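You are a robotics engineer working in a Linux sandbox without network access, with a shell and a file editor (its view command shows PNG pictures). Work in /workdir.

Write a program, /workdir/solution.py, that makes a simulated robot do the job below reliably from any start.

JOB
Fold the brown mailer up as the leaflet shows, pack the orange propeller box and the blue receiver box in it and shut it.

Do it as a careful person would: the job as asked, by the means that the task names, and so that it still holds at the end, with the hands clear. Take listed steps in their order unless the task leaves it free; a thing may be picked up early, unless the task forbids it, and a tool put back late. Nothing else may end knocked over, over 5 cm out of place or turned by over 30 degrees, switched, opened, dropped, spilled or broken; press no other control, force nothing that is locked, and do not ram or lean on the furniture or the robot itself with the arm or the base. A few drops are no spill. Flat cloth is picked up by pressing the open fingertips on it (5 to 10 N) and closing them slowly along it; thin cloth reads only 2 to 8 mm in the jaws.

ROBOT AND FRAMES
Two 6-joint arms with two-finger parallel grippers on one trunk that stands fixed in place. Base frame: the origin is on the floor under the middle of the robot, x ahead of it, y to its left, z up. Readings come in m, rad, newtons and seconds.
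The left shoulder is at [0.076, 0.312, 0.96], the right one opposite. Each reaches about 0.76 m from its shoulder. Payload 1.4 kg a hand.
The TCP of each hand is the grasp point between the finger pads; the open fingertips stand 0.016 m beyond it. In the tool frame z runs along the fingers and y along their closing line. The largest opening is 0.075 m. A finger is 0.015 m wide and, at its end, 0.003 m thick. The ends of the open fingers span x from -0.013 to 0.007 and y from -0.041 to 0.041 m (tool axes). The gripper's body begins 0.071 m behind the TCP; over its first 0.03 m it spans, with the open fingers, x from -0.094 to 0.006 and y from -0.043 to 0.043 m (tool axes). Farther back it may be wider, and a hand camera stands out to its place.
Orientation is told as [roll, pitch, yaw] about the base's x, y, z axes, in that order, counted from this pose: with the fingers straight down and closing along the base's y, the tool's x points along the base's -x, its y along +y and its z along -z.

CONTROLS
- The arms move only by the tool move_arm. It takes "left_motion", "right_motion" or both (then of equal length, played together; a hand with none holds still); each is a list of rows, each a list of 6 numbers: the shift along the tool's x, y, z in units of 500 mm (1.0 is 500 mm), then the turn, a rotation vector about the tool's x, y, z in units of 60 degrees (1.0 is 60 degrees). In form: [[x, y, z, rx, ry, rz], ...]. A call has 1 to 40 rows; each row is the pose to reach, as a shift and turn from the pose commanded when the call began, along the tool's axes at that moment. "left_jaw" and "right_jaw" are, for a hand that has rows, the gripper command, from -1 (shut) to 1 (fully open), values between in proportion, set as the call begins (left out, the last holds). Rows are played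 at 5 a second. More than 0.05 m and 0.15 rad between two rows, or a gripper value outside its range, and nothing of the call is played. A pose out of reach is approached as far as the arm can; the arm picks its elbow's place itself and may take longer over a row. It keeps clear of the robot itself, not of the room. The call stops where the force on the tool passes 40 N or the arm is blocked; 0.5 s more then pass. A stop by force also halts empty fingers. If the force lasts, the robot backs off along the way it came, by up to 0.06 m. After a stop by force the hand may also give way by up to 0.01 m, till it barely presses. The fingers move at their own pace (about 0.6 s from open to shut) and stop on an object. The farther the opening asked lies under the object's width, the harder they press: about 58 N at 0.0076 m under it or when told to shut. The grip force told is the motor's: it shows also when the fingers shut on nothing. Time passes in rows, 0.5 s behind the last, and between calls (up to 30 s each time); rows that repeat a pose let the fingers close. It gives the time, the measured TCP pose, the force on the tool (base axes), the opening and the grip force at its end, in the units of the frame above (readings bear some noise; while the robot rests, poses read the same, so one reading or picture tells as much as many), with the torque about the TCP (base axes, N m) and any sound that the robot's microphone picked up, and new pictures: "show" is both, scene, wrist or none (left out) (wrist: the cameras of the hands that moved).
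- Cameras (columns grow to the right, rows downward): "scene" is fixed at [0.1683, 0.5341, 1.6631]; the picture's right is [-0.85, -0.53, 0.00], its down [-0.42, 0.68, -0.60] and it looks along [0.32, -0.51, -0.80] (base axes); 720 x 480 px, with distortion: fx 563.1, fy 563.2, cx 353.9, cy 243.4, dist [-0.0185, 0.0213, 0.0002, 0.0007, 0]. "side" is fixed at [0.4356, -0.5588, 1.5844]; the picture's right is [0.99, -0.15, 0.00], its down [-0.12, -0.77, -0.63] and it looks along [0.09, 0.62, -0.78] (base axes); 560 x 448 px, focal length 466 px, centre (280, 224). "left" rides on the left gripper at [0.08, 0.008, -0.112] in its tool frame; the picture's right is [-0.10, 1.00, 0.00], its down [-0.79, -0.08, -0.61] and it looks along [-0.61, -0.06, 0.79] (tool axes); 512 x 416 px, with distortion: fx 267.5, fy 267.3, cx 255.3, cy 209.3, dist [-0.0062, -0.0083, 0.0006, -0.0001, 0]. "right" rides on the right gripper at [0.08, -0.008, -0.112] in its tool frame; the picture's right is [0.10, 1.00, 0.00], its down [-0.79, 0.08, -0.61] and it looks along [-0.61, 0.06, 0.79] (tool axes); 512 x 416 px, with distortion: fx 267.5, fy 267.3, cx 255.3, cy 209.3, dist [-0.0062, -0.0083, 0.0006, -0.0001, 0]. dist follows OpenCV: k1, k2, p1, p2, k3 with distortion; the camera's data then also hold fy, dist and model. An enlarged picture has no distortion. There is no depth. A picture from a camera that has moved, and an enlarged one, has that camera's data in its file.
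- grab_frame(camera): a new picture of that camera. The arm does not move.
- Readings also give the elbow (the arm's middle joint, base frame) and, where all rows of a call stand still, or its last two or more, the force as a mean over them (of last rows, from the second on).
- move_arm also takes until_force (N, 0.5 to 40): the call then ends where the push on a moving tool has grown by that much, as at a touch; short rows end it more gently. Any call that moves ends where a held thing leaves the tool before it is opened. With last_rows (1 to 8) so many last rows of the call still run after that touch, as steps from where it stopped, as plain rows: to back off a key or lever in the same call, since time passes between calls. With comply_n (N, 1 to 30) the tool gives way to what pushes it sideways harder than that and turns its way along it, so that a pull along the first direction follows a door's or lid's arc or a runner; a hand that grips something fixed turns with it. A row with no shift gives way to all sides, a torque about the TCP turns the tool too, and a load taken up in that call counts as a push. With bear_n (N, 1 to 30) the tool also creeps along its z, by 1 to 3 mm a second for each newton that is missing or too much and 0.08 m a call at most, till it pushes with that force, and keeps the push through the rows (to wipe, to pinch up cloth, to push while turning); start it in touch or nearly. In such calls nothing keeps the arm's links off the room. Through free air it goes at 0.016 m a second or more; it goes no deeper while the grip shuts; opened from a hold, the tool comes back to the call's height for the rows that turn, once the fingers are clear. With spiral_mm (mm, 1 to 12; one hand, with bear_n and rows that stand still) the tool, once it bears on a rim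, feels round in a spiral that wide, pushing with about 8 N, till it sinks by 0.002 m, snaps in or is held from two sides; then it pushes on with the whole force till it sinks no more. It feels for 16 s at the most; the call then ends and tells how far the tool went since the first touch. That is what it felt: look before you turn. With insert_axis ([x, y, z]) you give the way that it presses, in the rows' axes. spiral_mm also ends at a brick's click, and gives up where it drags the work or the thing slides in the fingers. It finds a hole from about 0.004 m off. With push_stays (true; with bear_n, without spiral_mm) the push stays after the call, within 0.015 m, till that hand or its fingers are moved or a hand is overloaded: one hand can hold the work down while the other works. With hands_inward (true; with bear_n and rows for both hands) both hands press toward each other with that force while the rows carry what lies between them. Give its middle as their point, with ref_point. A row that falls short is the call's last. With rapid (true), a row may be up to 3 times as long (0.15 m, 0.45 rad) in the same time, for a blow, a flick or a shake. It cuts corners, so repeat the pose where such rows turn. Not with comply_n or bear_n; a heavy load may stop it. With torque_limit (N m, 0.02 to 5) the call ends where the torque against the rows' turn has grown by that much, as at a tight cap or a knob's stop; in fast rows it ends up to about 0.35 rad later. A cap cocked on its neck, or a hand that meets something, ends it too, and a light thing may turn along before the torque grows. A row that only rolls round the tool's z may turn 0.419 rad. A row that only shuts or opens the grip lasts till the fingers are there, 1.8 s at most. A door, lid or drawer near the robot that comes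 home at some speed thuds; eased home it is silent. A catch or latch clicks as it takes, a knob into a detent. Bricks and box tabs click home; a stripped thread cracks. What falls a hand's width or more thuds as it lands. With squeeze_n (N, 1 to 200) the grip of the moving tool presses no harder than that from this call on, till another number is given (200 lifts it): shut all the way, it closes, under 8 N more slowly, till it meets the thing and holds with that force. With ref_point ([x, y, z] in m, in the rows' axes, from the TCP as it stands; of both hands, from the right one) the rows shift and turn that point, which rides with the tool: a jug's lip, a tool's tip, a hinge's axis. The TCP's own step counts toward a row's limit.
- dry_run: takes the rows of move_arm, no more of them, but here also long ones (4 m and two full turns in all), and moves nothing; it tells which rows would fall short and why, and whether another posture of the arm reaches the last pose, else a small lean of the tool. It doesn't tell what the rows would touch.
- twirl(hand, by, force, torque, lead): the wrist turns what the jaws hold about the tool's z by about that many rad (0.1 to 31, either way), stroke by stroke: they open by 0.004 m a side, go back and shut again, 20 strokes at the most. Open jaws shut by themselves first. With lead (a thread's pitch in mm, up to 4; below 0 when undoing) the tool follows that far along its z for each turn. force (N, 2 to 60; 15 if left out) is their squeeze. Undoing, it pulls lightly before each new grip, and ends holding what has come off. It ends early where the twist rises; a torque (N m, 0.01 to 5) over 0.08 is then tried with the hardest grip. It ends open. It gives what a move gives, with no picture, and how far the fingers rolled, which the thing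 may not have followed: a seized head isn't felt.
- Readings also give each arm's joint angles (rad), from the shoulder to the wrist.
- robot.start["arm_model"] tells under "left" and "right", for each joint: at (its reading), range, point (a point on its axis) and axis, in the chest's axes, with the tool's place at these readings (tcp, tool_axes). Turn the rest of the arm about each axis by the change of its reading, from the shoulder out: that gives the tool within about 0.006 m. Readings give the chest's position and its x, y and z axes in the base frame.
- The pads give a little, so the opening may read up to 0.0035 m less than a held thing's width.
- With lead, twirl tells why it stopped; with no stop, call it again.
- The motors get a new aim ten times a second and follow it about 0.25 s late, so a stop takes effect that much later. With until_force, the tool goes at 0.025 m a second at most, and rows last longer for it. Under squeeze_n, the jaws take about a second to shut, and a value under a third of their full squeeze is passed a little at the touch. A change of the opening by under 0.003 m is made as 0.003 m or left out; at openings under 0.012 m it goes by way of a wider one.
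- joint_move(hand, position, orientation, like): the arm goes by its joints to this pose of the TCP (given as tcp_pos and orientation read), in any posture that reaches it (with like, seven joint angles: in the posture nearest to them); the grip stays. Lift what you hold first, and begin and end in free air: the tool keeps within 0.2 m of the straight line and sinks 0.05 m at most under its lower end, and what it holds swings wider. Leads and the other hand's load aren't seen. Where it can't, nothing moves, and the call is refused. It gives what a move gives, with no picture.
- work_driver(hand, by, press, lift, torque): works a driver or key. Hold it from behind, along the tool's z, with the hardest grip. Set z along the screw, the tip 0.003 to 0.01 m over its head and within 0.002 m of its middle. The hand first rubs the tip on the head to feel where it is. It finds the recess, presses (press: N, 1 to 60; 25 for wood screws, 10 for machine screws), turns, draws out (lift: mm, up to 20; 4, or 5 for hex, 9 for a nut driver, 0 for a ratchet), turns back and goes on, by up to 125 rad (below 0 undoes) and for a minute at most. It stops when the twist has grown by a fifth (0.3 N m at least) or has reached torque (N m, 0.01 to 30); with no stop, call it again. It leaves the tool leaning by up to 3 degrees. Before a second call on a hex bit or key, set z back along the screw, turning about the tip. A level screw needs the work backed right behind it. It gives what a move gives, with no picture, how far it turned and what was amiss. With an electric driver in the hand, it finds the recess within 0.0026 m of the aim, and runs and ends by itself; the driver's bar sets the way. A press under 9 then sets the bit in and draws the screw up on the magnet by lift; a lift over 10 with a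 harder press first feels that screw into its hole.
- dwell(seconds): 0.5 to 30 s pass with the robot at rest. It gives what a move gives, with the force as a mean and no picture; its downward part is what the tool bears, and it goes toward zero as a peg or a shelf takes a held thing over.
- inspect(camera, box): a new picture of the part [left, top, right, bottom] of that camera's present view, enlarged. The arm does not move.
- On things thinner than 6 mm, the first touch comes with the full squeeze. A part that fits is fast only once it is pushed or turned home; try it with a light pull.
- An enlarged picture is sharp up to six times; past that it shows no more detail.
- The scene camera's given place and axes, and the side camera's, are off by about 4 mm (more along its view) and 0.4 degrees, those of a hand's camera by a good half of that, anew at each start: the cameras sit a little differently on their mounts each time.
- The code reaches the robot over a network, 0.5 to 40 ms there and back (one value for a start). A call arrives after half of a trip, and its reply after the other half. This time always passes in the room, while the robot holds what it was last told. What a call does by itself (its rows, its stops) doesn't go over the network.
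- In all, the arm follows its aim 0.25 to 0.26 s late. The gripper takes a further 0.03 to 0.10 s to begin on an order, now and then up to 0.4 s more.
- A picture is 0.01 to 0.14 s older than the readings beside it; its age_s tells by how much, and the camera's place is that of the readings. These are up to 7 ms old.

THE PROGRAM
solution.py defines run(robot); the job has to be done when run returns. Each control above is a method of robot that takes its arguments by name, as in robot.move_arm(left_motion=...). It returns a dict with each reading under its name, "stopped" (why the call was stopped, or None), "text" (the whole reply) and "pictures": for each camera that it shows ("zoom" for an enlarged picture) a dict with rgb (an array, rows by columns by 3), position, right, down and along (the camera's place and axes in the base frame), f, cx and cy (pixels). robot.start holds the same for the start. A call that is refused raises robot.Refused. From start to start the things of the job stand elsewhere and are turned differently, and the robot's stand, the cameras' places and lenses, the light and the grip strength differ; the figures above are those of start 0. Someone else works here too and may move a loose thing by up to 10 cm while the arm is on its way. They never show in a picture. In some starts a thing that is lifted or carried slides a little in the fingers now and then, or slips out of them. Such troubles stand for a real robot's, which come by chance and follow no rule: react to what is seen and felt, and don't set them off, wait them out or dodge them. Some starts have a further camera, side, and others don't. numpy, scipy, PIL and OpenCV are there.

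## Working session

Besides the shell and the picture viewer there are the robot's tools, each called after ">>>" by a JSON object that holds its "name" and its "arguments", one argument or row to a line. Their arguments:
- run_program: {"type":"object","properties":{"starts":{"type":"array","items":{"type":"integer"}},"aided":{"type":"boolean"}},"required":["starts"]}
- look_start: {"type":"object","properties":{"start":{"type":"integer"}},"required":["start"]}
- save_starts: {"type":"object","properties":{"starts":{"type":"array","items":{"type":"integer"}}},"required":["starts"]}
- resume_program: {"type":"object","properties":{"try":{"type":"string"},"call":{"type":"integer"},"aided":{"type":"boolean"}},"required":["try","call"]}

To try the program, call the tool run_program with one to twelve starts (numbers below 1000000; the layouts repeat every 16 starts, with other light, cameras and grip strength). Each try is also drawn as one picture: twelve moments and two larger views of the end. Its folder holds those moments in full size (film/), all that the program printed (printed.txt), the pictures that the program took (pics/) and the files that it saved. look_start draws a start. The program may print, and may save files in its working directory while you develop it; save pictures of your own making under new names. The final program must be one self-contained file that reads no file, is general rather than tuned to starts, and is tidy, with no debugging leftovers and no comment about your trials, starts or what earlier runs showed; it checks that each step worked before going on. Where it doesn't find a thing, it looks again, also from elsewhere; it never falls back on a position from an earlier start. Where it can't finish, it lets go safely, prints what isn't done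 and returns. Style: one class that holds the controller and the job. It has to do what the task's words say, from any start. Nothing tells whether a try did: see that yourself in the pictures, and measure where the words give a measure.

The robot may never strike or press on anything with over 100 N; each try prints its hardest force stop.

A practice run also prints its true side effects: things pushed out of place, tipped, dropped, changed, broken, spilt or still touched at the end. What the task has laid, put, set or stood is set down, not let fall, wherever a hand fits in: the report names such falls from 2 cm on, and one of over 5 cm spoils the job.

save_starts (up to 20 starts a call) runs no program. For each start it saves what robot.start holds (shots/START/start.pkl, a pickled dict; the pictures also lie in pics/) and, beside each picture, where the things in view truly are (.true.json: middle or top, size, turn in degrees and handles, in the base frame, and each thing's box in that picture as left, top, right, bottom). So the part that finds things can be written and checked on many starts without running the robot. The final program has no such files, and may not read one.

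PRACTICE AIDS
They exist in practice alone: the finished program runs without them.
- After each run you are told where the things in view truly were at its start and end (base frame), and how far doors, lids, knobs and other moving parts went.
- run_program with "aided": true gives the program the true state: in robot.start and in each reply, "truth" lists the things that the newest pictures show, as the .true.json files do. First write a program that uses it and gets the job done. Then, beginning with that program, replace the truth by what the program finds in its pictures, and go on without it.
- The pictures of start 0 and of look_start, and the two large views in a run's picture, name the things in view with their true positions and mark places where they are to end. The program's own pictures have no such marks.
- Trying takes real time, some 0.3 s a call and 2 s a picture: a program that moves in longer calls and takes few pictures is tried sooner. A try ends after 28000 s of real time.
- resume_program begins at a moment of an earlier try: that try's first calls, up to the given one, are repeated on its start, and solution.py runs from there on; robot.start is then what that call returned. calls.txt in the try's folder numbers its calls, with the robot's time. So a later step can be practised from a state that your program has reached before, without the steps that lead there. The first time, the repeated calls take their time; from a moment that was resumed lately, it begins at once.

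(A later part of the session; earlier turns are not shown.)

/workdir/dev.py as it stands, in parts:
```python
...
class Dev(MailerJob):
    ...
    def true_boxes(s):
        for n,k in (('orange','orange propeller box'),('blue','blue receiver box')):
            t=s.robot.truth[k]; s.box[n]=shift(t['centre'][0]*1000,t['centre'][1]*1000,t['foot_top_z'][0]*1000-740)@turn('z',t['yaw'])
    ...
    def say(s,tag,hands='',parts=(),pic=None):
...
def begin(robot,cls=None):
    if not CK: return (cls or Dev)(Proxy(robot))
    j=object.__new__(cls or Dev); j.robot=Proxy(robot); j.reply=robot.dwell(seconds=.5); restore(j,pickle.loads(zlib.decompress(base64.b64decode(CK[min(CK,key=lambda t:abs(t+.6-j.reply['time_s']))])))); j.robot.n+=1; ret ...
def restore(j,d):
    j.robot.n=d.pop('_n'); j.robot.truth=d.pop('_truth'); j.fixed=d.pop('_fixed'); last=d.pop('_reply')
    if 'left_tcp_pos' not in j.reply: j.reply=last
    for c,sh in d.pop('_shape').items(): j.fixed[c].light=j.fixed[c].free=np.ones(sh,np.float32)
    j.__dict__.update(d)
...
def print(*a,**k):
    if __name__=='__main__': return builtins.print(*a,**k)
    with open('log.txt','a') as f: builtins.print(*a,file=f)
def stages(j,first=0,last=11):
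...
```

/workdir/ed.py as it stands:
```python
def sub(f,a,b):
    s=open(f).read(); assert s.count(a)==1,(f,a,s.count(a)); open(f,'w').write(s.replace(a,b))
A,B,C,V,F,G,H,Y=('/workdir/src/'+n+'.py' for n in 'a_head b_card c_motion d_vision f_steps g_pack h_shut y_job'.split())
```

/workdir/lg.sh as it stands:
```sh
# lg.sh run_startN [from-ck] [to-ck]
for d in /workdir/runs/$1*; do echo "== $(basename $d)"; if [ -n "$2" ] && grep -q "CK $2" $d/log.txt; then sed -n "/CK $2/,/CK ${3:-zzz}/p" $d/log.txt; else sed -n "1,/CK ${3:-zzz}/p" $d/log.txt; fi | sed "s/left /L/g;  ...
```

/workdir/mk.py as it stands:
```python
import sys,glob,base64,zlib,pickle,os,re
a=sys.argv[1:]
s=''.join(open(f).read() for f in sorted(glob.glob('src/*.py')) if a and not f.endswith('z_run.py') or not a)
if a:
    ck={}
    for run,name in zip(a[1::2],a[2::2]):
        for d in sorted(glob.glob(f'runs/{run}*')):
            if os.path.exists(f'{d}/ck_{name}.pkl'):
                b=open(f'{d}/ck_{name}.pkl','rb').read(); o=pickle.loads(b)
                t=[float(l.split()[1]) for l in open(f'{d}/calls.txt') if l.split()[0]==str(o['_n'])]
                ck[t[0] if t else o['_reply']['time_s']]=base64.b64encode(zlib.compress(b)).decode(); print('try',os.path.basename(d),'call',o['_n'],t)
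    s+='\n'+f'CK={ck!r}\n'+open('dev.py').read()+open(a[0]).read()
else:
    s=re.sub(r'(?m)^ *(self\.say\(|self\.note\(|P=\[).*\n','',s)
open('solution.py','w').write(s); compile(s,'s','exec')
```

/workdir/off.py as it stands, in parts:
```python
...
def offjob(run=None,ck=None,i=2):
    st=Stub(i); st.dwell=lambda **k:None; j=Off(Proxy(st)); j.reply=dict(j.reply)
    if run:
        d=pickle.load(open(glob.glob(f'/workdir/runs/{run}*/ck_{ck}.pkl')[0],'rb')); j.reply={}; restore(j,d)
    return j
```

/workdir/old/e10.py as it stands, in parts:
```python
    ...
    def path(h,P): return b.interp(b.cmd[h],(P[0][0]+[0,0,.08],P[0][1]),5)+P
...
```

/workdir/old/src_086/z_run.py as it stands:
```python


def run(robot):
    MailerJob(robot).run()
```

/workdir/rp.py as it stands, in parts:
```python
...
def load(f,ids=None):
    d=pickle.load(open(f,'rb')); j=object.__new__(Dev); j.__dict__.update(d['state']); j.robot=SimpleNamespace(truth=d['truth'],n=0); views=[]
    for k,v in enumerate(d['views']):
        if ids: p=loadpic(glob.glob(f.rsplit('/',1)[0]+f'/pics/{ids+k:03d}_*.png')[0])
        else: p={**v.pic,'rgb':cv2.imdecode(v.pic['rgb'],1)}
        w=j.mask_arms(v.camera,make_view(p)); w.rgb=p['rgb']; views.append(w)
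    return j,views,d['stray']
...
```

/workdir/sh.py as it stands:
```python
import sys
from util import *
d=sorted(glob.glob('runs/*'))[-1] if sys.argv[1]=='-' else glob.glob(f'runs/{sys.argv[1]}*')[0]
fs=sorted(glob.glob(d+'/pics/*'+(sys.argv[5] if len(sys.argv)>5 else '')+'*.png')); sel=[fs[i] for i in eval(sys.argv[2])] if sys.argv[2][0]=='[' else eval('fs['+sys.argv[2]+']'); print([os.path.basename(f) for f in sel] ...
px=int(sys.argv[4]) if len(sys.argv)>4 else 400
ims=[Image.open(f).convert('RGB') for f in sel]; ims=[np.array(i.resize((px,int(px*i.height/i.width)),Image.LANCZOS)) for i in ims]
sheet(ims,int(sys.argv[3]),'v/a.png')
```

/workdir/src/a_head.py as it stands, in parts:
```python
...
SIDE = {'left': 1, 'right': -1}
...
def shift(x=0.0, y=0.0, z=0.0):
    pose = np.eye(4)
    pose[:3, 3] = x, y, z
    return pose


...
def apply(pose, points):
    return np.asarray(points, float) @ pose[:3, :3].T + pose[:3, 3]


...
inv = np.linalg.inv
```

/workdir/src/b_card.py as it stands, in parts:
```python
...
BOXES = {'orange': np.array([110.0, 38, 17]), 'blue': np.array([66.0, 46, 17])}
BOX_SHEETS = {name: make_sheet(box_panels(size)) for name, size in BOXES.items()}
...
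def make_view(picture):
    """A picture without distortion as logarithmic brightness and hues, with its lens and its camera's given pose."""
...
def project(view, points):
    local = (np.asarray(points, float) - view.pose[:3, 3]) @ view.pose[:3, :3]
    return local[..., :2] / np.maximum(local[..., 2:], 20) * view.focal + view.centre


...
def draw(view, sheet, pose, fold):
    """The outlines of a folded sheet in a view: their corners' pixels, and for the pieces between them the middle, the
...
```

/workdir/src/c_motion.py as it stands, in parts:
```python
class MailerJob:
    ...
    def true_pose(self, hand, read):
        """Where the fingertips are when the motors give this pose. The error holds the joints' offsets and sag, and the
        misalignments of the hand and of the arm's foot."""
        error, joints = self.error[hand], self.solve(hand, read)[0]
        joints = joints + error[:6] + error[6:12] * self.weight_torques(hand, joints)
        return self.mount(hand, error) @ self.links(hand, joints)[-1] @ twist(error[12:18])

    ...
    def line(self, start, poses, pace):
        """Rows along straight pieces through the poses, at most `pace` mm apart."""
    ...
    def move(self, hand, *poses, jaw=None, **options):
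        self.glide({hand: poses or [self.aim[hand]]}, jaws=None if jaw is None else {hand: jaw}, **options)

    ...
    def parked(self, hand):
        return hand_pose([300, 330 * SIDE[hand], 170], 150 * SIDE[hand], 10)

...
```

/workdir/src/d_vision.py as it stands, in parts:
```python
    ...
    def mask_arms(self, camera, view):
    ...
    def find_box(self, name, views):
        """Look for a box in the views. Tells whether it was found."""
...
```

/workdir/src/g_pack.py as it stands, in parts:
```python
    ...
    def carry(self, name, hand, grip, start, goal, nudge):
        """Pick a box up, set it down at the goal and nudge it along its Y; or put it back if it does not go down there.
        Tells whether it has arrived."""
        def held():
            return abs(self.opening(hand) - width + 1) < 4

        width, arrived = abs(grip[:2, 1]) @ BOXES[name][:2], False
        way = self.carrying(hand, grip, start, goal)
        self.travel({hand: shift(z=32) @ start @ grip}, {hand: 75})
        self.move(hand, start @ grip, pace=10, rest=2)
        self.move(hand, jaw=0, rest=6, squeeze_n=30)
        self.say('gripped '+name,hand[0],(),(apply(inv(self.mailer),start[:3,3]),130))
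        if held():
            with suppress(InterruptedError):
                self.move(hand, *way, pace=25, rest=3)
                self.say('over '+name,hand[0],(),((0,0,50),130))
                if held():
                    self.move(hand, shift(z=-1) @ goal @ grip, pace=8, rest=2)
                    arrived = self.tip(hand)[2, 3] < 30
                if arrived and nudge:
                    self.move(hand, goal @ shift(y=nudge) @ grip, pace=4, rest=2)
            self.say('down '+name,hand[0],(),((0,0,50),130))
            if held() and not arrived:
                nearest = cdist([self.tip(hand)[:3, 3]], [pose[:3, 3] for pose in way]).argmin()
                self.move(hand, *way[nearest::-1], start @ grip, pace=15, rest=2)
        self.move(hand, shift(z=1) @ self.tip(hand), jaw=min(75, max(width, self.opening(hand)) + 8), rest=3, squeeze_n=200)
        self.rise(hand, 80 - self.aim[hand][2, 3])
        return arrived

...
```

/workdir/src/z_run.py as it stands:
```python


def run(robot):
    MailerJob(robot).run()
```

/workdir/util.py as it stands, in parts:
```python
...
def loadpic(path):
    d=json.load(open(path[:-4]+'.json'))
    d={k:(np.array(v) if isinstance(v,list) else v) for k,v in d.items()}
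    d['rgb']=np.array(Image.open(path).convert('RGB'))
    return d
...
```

View /workdir/v/a.png

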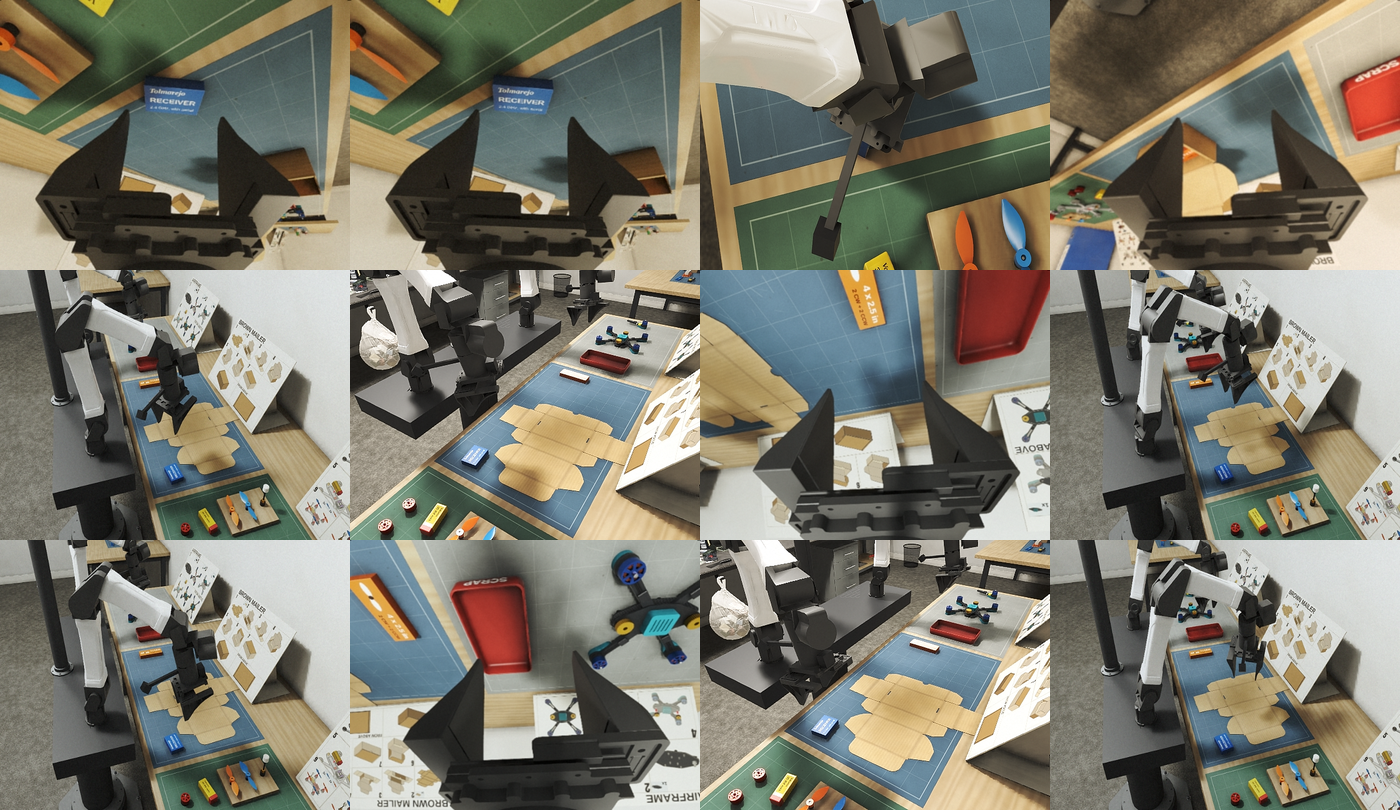

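```bash
cd /workdir && sed -n '1,232p' src/b_card.py | sed -n '38,127p;138,232p'; cat util.py
```

```text
    creases = {name: turn('z', away) @ shift(distance) for name, (_, distance, away, _) in panels.items()}
    chart, rings, cut, hinged = np.full((600, 600), -1, np.int32), [], [], []
    for number, (name, (parent, *_, corners)) in enumerate(panels.items()):
        corners = np.c_[corners, np.zeros(len(corners))]
        cv2.fillPoly(chart, [np.round(corners[:, :2] + 300).astype(np.int32)], number)
        ring = np.vstack([np.linspace(a, b, 1 + int(np.linalg.norm(b - a) / 7), endpoint=False)
                          for a, b in zip(corners, np.roll(corners, -1, 0))])
        middles = (ring + np.roll(ring, -1, 0)) / 2
        on = {other: np.abs(apply(inv(creases[other]), middles)[:, 0]) < 0.7
              for other in panels if panels[other][0] == name or parent and other == name}
        rings.append(ring)
        cut.append(~np.any(list(on.values()), 0))
        hinged.append(on.get(name, np.zeros(len(ring), bool)))
    rows = np.split(np.arange(sum(map(len, rings))), np.cumsum([len(ring) for ring in rings])[:-1])
    return SimpleNamespace(
        parents={name: panel[0] for name, panel in panels.items()}, creases={name: (c, inv(c)) for name, c in creases.items()},
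        chart=chart, points=np.vstack(rings), rows=rows, following=np.concatenate([np.roll(row, -1) for row in rows]),
        panel=np.repeat(np.arange(len(rows)), [len(row) for row in rows]), cut=np.concatenate(cut), hinged=np.concatenate(hinged))


BLANK = make_sheet(mailer_panels())
FLAT = dict.fromkeys(BLANK.parents, 0.0)
BOXES = {'orange': np.array([110.0, 38, 17]), 'blue': np.array([66.0, 46, 17])}
BOX_SHEETS = {name: make_sheet(box_panels(size)) for name, size in BOXES.items()}


def panel_frames(fold, sheet=BLANK):
    """For each panel, the pose that takes its middle plane from the flat sheet to its place at these fold angles."""
    frames = {}
    for name, parent in sheet.parents.items():
        crease, back = sheet.creases[name]
        frames[name] = frames[parent] @ crease @ turn('y', -fold[name]) @ back if parent else shift(z=CARD / 2)
    return frames


def make_view(picture):
    """A picture without distortion as logarithmic brightness and hues, with its lens and its camera's given pose."""
    focal, centre = np.array([picture['f'], picture.get('fy', picture['f'])]), np.array([picture['cx'], picture['cy']])
    lens = np.array([[focal[0], 0, centre[0]], [0, focal[1], centre[1]], [0, 0, 1]])
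    maps = cv2.initUndistortRectifyMap(lens, np.array(picture.get('dist', [0.0] * 5), float), None, lens,
                                       picture['rgb'].shape[1::-1], cv2.CV_32FC1)
    rgb = cv2.remap(picture['rgb'].astype(np.float32), *maps, cv2.INTER_LINEAR, borderMode=cv2.BORDER_REPLICATE)
    red, green, blue = np.log(cv2.GaussianBlur(rgb, (0, 0), 0.7) + 12).transpose(2, 0, 1)
    pose = shift(*np.array(picture['position']) * 1000 - [0, 0, TABLE_HEIGHT])
    pose[:3, :3] = Rotation.from_matrix(np.c_[picture['right'], picture['down'], picture['along']]).as_matrix()
    return SimpleNamespace(focal=focal, centre=centre, given=pose, pose=pose, free=np.ones(red.shape, np.float32),
                           light=(red + green + blue) / 3, warmth=red - blue - 0.05, green=green - (red + blue) / 2)


def project(view, points):
    local = (np.asarray(points, float) - view.pose[:3, 3]) @ view.pose[:3, :3]
    return local[..., :2] / np.maximum(local[..., 2:], 20) * view.focal + view.centre


def on_table(view, pixels, height=0.0):
    """Where the rays through the pixels meet a level plane."""
    rays = np.insert((pixels - view.centre) / view.focal, 2, 1, -1) @ view.pose[:3, :3].T
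    return view.pose[:3, 3] + rays * (height - view.pose[2, 3]) / np.minimum(rays[..., 2:], -1e-3)


def sample(image, pixels):
    return cv2.remap(image, pixels.astype(np.float32).reshape(-1, pixels.shape[-2], 2), None, cv2.INTER_LINEAR).reshape(pixels.shape[:-1])


def plan(views, feature, height=0.0):
    """The views' mean of a feature over the table, as seen from above; zero where none of them sees it."""
    points, total, weights = np.insert(PLAN, 2, height, -1), 0, 0.05
    for view in views:
        pixels = project(view, points)
        weight = sample(view.free, pixels)
        total, weights = total + weight * sample(feature(view), pixels), weights + weight
    return (total / weights).astype(np.float32)


def search(image, outline, border, step):
    """The pose at which an outline (a map at 1 mm) is best filled, and its border best left empty, in a plan image; and
    how well, up to 1."""
    outline = np.uint8(outline)
    ring = cv2.dilate(outline, np.ones((2 * border + 1,) * 2)) - outline
    weights = (outline / outline.sum() - ring / ring.sum()).astype(np.float32) * 8
    span = np.arange(-1, 1.01, 1 / np.ceil(np.hypot(*np.argwhere(ring).T - 300).max() / 4))
    offsets = np.stack(np.meshgrid(*[span * (len(span) - 1) * 2] * 2, indexing='ij'), -1)
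    best = -1, None
    for yaw in range(0, 360, step):
        template = sample(weights, offsets @ turn('z', yaw)[:2, :2] + 300)
        _, score, _, (column, row) = cv2.minMaxLoc(cv2.filter2D(image, -1, template, borderType=cv2.BORDER_CONSTANT))
        best = max(best, (score, shift(*PLAN[row, column]) @ turn('z', yaw)), key=lambda choice: choice[0])
    return best[::-1]


def finger_apex(image, guess):
    """The topmost point of the dark finger near a pixel."""
    left, top = np.round(guess).astype(int) - 20
    patch = cv2.resize(image[top:top + 44, left:left + 41], None, fx=4, fy=4, interpolation=cv2.INTER_CUBIC)
    labels = cv2.connectedComponents(np.uint8(patch < np.percentile(patch, [3, 55]).mean()))[1]
    rows, columns = np.nonzero(labels == np.bincount(labels[labels > 0]).argmax())
    end = rows < rows.min() + 16
    return np.array([columns[end].mean() - 1.5, rows.min() - 2]) / 4 + [left, top]


def draw(view, sheet, pose, fold):
    """The outlines of a folded sheet in a view: their corners' pixels, and for the pieces between them the middle, the
    outward direction and a weight, which is zero where no edge would show."""
    frames = pose @ np.array(list(panel_frames(fold, sheet).values()))
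    turns, places = frames[:, :3, :3], frames[:, :3, 3]
    eyes = np.einsum('fji,fj->fi', turns, view.pose[:3, 3] - places)
    facing = np.sign(eyes[:, 2])
    points = sheet.points + np.outer(facing[sheet.panel], [0, 0, CARD / 2])
    points = np.einsum('nij,nj->ni', turns[sheet.panel], points) + places[sheet.panel]
    local = ((points + points[sheet.following]) / 2 - places[:, None]) @ turns
    behind, pieces = np.nonzero(local[..., 2] * facing[:, None] < -CARD)
    eye, end = eyes[behind], local[behind, pieces]
    hits = np.clip(eye[:, :2] + (end - eye)[:, :2] * eye[:, 2:] / (eye - end)[:, 2:] + 300.5, 0, 599).astype(int)
    shown = sheet.cut | sheet.hinged & (np.abs([fold[name] for name in sheet.parents]) > 35)[sheet.panel]
    shown[pieces[sheet.chart[hits[:, 1], hits[:, 0]] == behind]] = False
    corners = project(view, points)
    way, middles = corners[sheet.following] - corners, (corners[sheet.following] + corners) / 2
    length = np.hypot(*way.T) + 1e-6
    outward = way[:, ::-1] * [-1, 1] * (facing[sheet.panel] / length)[:, None]
    return corners, middles, outward, shown * np.minimum(length / 6, 1) * (sample(view.free, middles) > 0.99)


def track(views, sheet, shape, doubt, pairs=()):
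    """Fit a sheet to the views. `shape` gives its pose and fold angles from values that are expected to lie within `doubt`
    of zero; `pairs` of them are also tried against each other. Each view's `match` image tells how much a pixel speaks
    for the sheet (1) or against it (-1).
    Returns the values, their information matrix, the share of the outline that was found, and a score by which fits to
    the same views compare."""
    def coarse_score(values):
        score = -0.3 * np.sum((values / doubt) ** 2)
        for view, (cover, edges) in zip(views, maps):
            corners, middles, outward, weight = draw(view, sheet, *shape(values))
            mask = np.zeros(cover.shape, np.uint8)
            for row in sheet.rows:
                cv2.fillPoly(mask, [np.clip(corners[row] * 4 - 6, -3e4, 3e4).astype(np.int32)], 1, shift=4)
            column, row = (np.round(middles[weight > 0]) // 2).astype(int).T
            slant = np.round(np.arctan2(*outward[weight > 0].T[::-1]) * 8 / np.pi).astype(int) % 8
            crowd = np.maximum(1 - cdist(middles[weight > 0], middles[weight > 0]) / 9, 0) @ weight[weight > 0]
            score += cover[mask > 0].sum() + weight[weight > 0] / np.maximum(crowd / 1.5, 1) @ edges[slant, row, column]
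        return score

    def coarse_maps(view):
        slopes = np.array([[cv2.Sobel(image, -1, *order) / 4 for order in ((1, 0), (0, 1))] for image in (view.light, view.warmth)])
        across = np.array([np.linalg.norm(slopes[:, 0] * cos(slant) + slopes[:, 1] * sin(slant), axis=0) for slant in np.arange(8) * 22.5])
        edges = np.minimum(np.maximum(across - np.roll(across, 4, 0), 0) / 0.16, 1).astype(np.float32)
        edges = [cv2.GaussianBlur(cv2.dilate(edge, np.ones((3, 3))), (0, 0), 1.6)[::2, ::2] - 0.3 for edge in edges]
        return cv2.blur(view.match * view.free, (4, 4))[2::4, 2::4] / 6, np.array(edges)

    def find_edges(view, values, reach):
        _, middles, outward, weight = draw(view, sheet, *shape(values))
        steps = np.arange(-reach - 2.5, reach + 2.6, 0.5)
        lines = middles[:, None] + outward[:, None] * steps[:, None]
        light, warmth, match, free = (sample(image, lines) for image in (view.light, view.warmth, view.colour, view.free))
        strength = np.hypot(light[:, 7:-3] - light[:, 3:-7], warmth[:, 7:-3] - warmth[:, 3:-7])
        strength *= (match[:, :-10] > 0.25) * (free[:, 10:] > 0.99)
        steps = steps[5:-5]
        best = (np.minimum(strength, 0.3 + strength / 5) * np.exp(-0.5 * (steps / reach) ** 2)).argmax(1)
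        near = strength ** 4 * (np.abs(steps - steps[best, None]) < 1.6)
        offset = near @ steps / (near.sum(1) + 1e-12)
        return middles + outward * offset[:, None], outward, weight, np.clip((strength[np.arange(len(best)), best] - 0.05) / 0.15, 0, 1)

    def misses(values):
        return np.concatenate([((draw(view, sheet, *shape(values))[1] - pixels) * outward).sum(1)
                               for view, (pixels, outward, *_) in zip(views, found)])

    maps, values, units = [coarse_maps(view) for view in views], np.zeros(len(doubt)), np.eye(len(doubt))
    ways = [*(units * doubt), *((units[a] - units[b]) * min(doubt[a], doubt[b]) for a, b in pairs)]
    for span, count in ((2.5, 13), (1.2, 9), (0.5, 7), (0.2, 7)):
        for way in ways:
            if span * way.max() > 3.2:
                values = max((values + way * step for step in np.linspace(-span, span, count)), key=coarse_score)
    for reach in (9, 6, 4, 3, 2, 2):
        found = [find_edges(view, values, reach) for view in views]
        weight, strength = (np.concatenate([edges[k] for edges in found]) for k in (2, 3))
        miss = misses(values)
        slope = np.array([misses(values + 0.05 * unit) - miss for unit in units]).T / 0.05
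        step = np.zeros(len(doubt))
        for _ in range(5):
            trust = weight * strength / (1 + ((miss + slope @ step) / (reach / 3)) ** 2) / 4
            information = slope.T * trust @ slope + np.diag(doubt ** -2.0)
            step = -np.linalg.solve(information, slope.T @ (trust * miss) + values / doubt ** 2)
        values = values + step
    return SimpleNamespace(values=values, information=information, found=4 * trust.sum() / (weight.sum() + 10), score=coarse_score(values))


import json,pickle,numpy as np,cv2,glob,os
from PIL import Image
def loadpic(path):
    d=json.load(open(path[:-4]+'.json'))
    d={k:(np.array(v) if isinstance(v,list) else v) for k,v in d.items()}
    d['rgb']=np.array(Image.open(path).convert('RGB'))
    return d
def project(p,P):
    d=np.asarray(P,float)-p['position']
    z=d@p['along']; x=d@p['right']/z; y=d@p['down']/z
    if 'dist' in p:
        k1,k2,p1,p2,k3=p['dist']; r2=x*x+y*y; s=1+k1*r2+k2*r2*r2+k3*r2**3
        x,y=x*s+2*p1*x*y+p2*(r2+2*x*x), y*s+p1*(r2+2*y*y)+2*p2*x*y
    return np.stack([p['f']*x+p['cx'],p.get('fy',p['f'])*y+p['cy']],-1)
def ortho(p,o,yaw,xr,yr,res,z=0.742):
    xs=np.arange(xr[0],xr[1],res); ys=np.arange(yr[1],yr[0],-res)
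    X,Y=np.meshgrid(xs,ys); c,s=np.cos(yaw),np.sin(yaw)
    P=np.stack([o[0]+c*X-s*Y,o[1]+s*X+c*Y,np.full_like(X,z)],-1)
    uv=project(p,P).astype(np.float32)
    return cv2.remap(p['rgb'],uv[...,0],uv[...,1],cv2.INTER_CUBIC)
def truth(i):
    th={}
    for f in glob.glob(f'shots/{i}/pics/*.true.json'):
        for t in json.load(open(f))['things']: th[t['name']]=t
    return th
def sheet(ims,cols,path,scale=1):
    ims=[Image.open(i).convert('RGB') if isinstance(i,str) else Image.fromarray(i) for i in ims]
    if scale!=1: ims=[i.resize((int(i.width*scale),int(i.height*scale)),Image.LANCZOS) for i in ims]
    w=max(i.width for i in ims); h=max(i.height for i in ims)
    W=Image.new('RGB',(w*cols,h*((len(ims)+cols-1)//cols)))
    for j,i in enumerate(ims): W.paste(i,(j%cols*w,j//cols*h))
    W.save(path)
```

```bash
cd /workdir && cat runs/086_start16/pics/639_right.json | head -c 600; echo; cat > bx.py <<'E'
exec(open('rp.py').read())
import os,re
def groups(run):
    """yields (name, job, views, true boxes) for the picture sets of locate and fetch"""
    for d in sorted(glob.glob(f'runs/{run}*')):
        if not os.path.exists(d+'/ck_prepare.pkl'): continue
        calls=[l.split() for l in open(d+'/calls.txt')]; shots=[c for c in calls if c[-1] in('grab_frame','inspect')]
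        pics=[f for f in sorted(glob.glob(d+'/pics/*.png')) if not os.path.basename(f).startswith('000')]
        if len(pics)!=len(shots): print('mismatch',d,len(pics),len(shots)); continue
        call={int(c[0]):f for c,f in zip(shots,pics)}
        ck=pickle.load(open(d+'/ck_prepare.pkl','rb')); cams=list(ck['skew']); n0=ck['_n']
        truths={int(f.split('_')[-1][:-4]):f for f in glob.glob(d+'/look_*.pkl')}
        lines=re.findall(r'(?m)^(\d+) box (\w+)',open(d+'/log.txt').read()); grips=[int(n) for n in re.findall(r'(?m)^(\d+) gripped',open(d+'/log.txt').read())]
        for n in sorted(call):
            if n<=n0: continue
            full=all(call.get(n-len(cams)+1+k,'').endswith(c+'.png') for k,c in enumerate(cams))
            single=not full and n-1 not in call and n+1 not in call and any(int(a)==n for a,_ in lines)
            if not(full or single): continue
            before=[k for k in truths if k<n]; after=[k for k in truths if k>n]
            k=max(before,default=n0); moved=[g for g in grips if k<g<n]
            if moved:
                if not after or [g for g in grips if n<g<min(after)] and False: continue
                k=min(after)
            st=pickle.load(open(truths[k],'rb')) if k in truths else None
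            j=offjob(); c=dict(ck); j.reply={}; restore(j,pickle.loads(pickle.dumps(ck)))
            if st: j.robot.truth=st['truth']; j.mailer=st['state']['mailer']; j.fold=st['state']['fold']
            j.true_boxes(); true=dict(j.box); P={cam:loadpic(call[n-len(cams)+1+k]) for k,cam in enumerate(cams)} if full else {call[n].split('_')[-1][:-4]:loadpic(call[n])}
            V={c:make_view(p) for c,p in P.items()}
            for h in SIDE:
                j.aim[h]=j.true_pose(h,V[h].given@inv(j.seat[h])) if h in V else j.parked(h); j.reply[h+'_grip_width']=.075
            views=[j.mask_arms(c,v) for c,v in V.items()]
            for v,p in zip(views,P.values()): v.rgb=p['rgb']
            yield f'{d[5:]}:{n}',j,views,true,([b for a,b in lines if int(a)==n] if single else list(BOXES)),bool(moved)
E
cat > t.py <<'E'
exec(open('bx.py').read())
ims=[]
for tag,j,views,true,names,moved in groups('086_start16'):
    if len(views)==1 and names==['blue']:
        j.note=lambda *a:print(tag,a); j.find_box('blue',views); v=views[0]
        c=project(v,true['blue'][:3,3]).astype(int); sl=np.s_[max(0,c[1]-70):c[1]+70,c[0]-90:c[0]+90]
        im=np.clip(v.rgb*1.6,0,255).astype(np.uint8); im2=im.copy()
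        cs,m,o,w=draw(v,BOX_SHEETS['blue'],shift(z=15.5)@j.box['blue'],dict.fromkeys(BOX_SHEETS['blue'].parents,-90))
        for i in np.nonzero(w>0)[0]: cv2.line(im2,*[tuple((cs[k]*16).astype(int).tolist()) for k in (i,BOX_SHEETS['blue'].following[i])],(255,0,0),1,cv2.LINE_AA,4)
        g=lambda a:np.dstack([np.clip(a,0,255).astype(np.uint8)]*3)
        ims+=[cv2.resize(x[sl],(350,272)) for x in (im,im2,g(v.colour*127+128),g(-(v.warmth/2+v.green)*400))]
csheet(ims,4,'v/a.png')
E
python t.py
```

```text
{"position": [0.4302, -0.3996, 0.8979], "right": [-0.8244, 0.566, -0.0074], "down": [0.2662, 0.399, 0.8775], "along": [0.4996, 0.7214, -0.4796], "f": 267.5, "cx": 255.3, "cy": 209.3, "fy": 267.3, "dist": [-0.0062, -0.0083, 0.0006, -0.0001, 0], "model": "radial", "age_s": 0.03}
086_start16:578 ('box', 'blue', 0.5531682968139648, np.float64(0.21545763921705002))
086_start16:591 ('box', 'blue', 0.5700153112411499, np.float64(0.21108633340149277))
```

View /workdir/v/a.png

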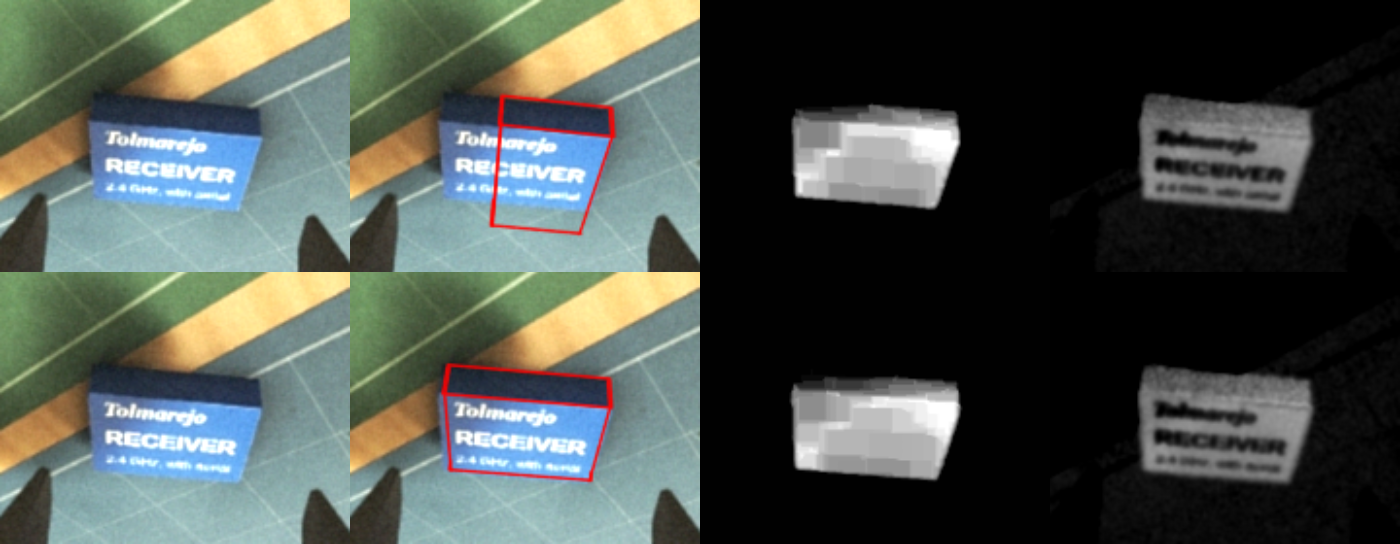

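```bash
cd /workdir && python - <<'E'
from ed import *
sub(G,'''        self.move(hand, start @ grip, pace=10, rest=2)
''','''        self.say('above '+name,hand[0],(),(apply(inv(self.mailer),start[:3,3]),130))
        self.move(hand, start @ grip, pace=10, rest=2)
        self.say('at '+name,hand[0],(),(apply(inv(self.mailer),start[:3,3]),130))
''')
E
cat > x1.py <<'E'
def run(robot):
    j=begin(robot); j.VERB=1; j.QUIET=1; j.CAM='side'; stages(j,7,8)
E
python mk.py x1.py 086_start16 roll_sides
```

```text
try 086_start16 call 531 [918.0]
```

>>> {"name": "resume_program", "arguments": {
  "try": "086_start16",
  "call": 531,
  "aided": true
}}

```text
start 16: the program ran to its end; ended at 1017 s after 84 calls; force stops 0; side effects: none; picture: runs/087_start16/film.png
truly, at the start (base frame, m): brown mailer middle [0.483, 0.06, 0.741], turned -116.0 degrees; orange propeller box middle [0.571, 0.349, 0.748], turned -163.0 degrees; brown mailer inside top [0.487, 0.058, 0.742], turned -116.0 degrees; blue receiver box middle [0.527, -0.27, 0.748], turned 140.0 degrees; quadcopter motor middle [0.434, -0.42, 0.754], turned 30.0 degrees; quadcopter motor middle [0.434, -0.485, 0.754], turned -50.0 degrees; yellow flight battery middle [0.509, -0.415, 0.75], turned -78.0 degrees; arm middle [0.506, 0.705, 0.763], turned -140.0 degrees; orange propeller middle [0.589, -0.415, 0.768], turned -95.0 degrees; scrap tray middle [0.569, 0.495, 0.755], turned -90.0 degrees; gold thumb nut middle [0.559, 0.696, 0.768], turned -90.0 degrees; blue propeller middle [0.644, -0.415, 0.768], turned -92.0 degrees; quadcopter frame middle [0.569, -0.656, 0.76], turned -90.0 degrees; brown mailer left front ear middle [0.46, 0.189, 0.741], turned to -0.0 degrees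 (shut 90.0, open 0.0)
truly, at the end (base frame, m): brown mailer middle [0.451, 0.071, 0.741], turned -87.0 degrees; orange propeller box middle [0.482, 0.074, 0.75], turned 93.0 degrees; brown mailer inside top [0.455, 0.072, 0.742], turned -87.0 degrees; blue receiver box middle [0.522, -0.269, 0.773], turned -38.0 degrees; brown mailer left lid wing middle [0.516, 0.174, 0.845], turned to 0.1 degrees (shut 90.0, open 0.0); brown mailer left wall top middle [0.446, 0.155, 0.798], turned to 88.0 degrees (shut 90.0, open 0.0); brown mailer left outer wall middle [0.446, 0.157, 0.77], turned to 89.5 degrees (shut 90.0, open 0.0); brown mailer left inner wall middle [0.447, 0.152, 0.77], turned to 91.3 degrees (shut 90.0, open 0.0); brown mailer left back ear middle [0.476, 0.156, 0.768], turned to 89.4 degrees (shut 90.0, open 0.0); brown mailer tuck flap middle [0.547, 0.077, 0.915], turned to 7.3 degrees (shut 90.0, open 0.0); brown mailer lid middle [0.522, 0.075, 0.844], turned to -21.3 degrees (shut 90.0, open 0.0); brown mailer front wall middle [0.4, 0.068, 0.769], turned to 89.3 degrees (shut 90.0, open 0.0); yellow flight battery middle [0.509, -0.415, 0.75], turned -78.0 degrees; brown mailer back wall middle [0.502, 0.074, 0.77], turned to 89.2 degrees (shut 90.0, open 0.0); brown mailer right lid wing middle [0.527, -0.023, 0.845], turned to 0.2 degrees (shut 90.0, open 0.0); orange propeller middle [0.589, -0.415, 0.768], turned -95.0 degrees
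truly, parts that move: brown mailer left front ear turns from 90 (shut) to 0 (open) degrees: -0 at the start, -17.6 to 148.4 on the way, 89.4 at the end; brown mailer right inner wall turns from 90 (shut) to 0 (open) degrees: -0 at the start, -0 to 106.7 on the way, 92.4 at the end; brown mailer front wall turns from 90 (shut) to 0 (open) degrees: 0 at the start, 0 to 145.7 on the way, 89.3 at the end; brown mailer left inner wall turns from 90 (shut) to 0 (open) degrees: -0 at the start, -0.5 to 107.5 on the way, 91.3 at the end; brown mailer left wall top turns from 90 (shut) to 0 (open) degrees: -0 at the start, -2.9 to 94.9 on the way, 88 at the end; brown mailer right wall top turns from 90 (shut) to 0 (open) degrees: -0 at the start, -2.4 to 103.7 on the way, 86.8 at the end; brown mailer left outer wall turns from 90 (shut) to 0 (open) degrees: -0 at the start, -2.3 to 92.9 on the way, 89.5 at the end; brown mailer left back ear turns from 90 (shut) to 0 (open) degrees: 0 at the start, -18.2 to 142.8 on the way, 89.4 at the end
UNFINISHED pack the blue box is not to be seen
```

```bash
cd /workdir; sh lg.sh 087_start16; python sh.py 087 '-26:-16' 5 280
```

```text
== 087_start16
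538 packed orange 0,0,0,0
543 box orange 0.64 0.37 [ 5.2 -0.3] 1
546 box orange 0.74 0.32 [3.6 2.8] 1
549 above orange l -274,135,38 e 0,0,2 F 0,0,1 w 75 box 12,-1,28 tilt 0
551 at orange l -274,134,5 e 0,0,1 F 0,0,1 w 75 box 3,-1,-4 tilt 0
553 gripped orange l -275,134,5 e 0,0,1 F 0,-2,0 w 37 box 3,-2,-6 tilt 0
556 over orange l -1,5,77 e -1,-1,0 F -1,-1,-1 w 37 box -1,-2,-6 tilt 0
558 down orange l 1,5,5 e 1,-1,0 F 0,0,0 w 37 box -1,-2,-6 tilt 0
563 pushed l 0,10,8 e 0,-1,0 F 0,-2,0 w 0
569 packed orange 122,129,50,87
574 packed blue 0,0,0,0
579 box blue 0.49 0.41 [3.5 0.7] 0
582 box blue 0.57 0.24 [1.9 2.6] 1
584 above blue r 342,58,37 e -1,0,1 F 1,-2,0 w 75 box 14,-1,26 tilt 0
586 at blue r 344,59,6 e 1,1,2 F -1,-3,0 w 75 box -5,-25,-27 tilt 90
588 gripped blue r 342,58,5 e -1,0,1 F 0,0,0 w 16 box -4,3,-29 tilt 91
595 packed blue 0,0,0,0
600 box blue 0.46 0.14 [  9.2 -14.9] -32
605 box blue 0.49 0.09 [ 11.5 -18.9] -21
610 box blue 0.48 0.14 [ 6.6 -8.1] -32
615 box blue 0.41 0.08 [  8.6 -13. ] -32
UNFINISHED the blue box is not to be seen
{front: 89, back: 89, lid: -21, tuck: 7, Lfront ear: 89, Lback ear: 89, Louter: 90, Ltop: 88, Linner: 91, Rfront ear: 89, Rback ear: 89, Router: 90, R
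['627_left.png', '628_side.png', '631_right.png', '633_zoom.png', '635_zoom.png', '637_zoom.png', '641_left.png', '642_right.png', '643_zoom.png', '644_zoom.png']
```

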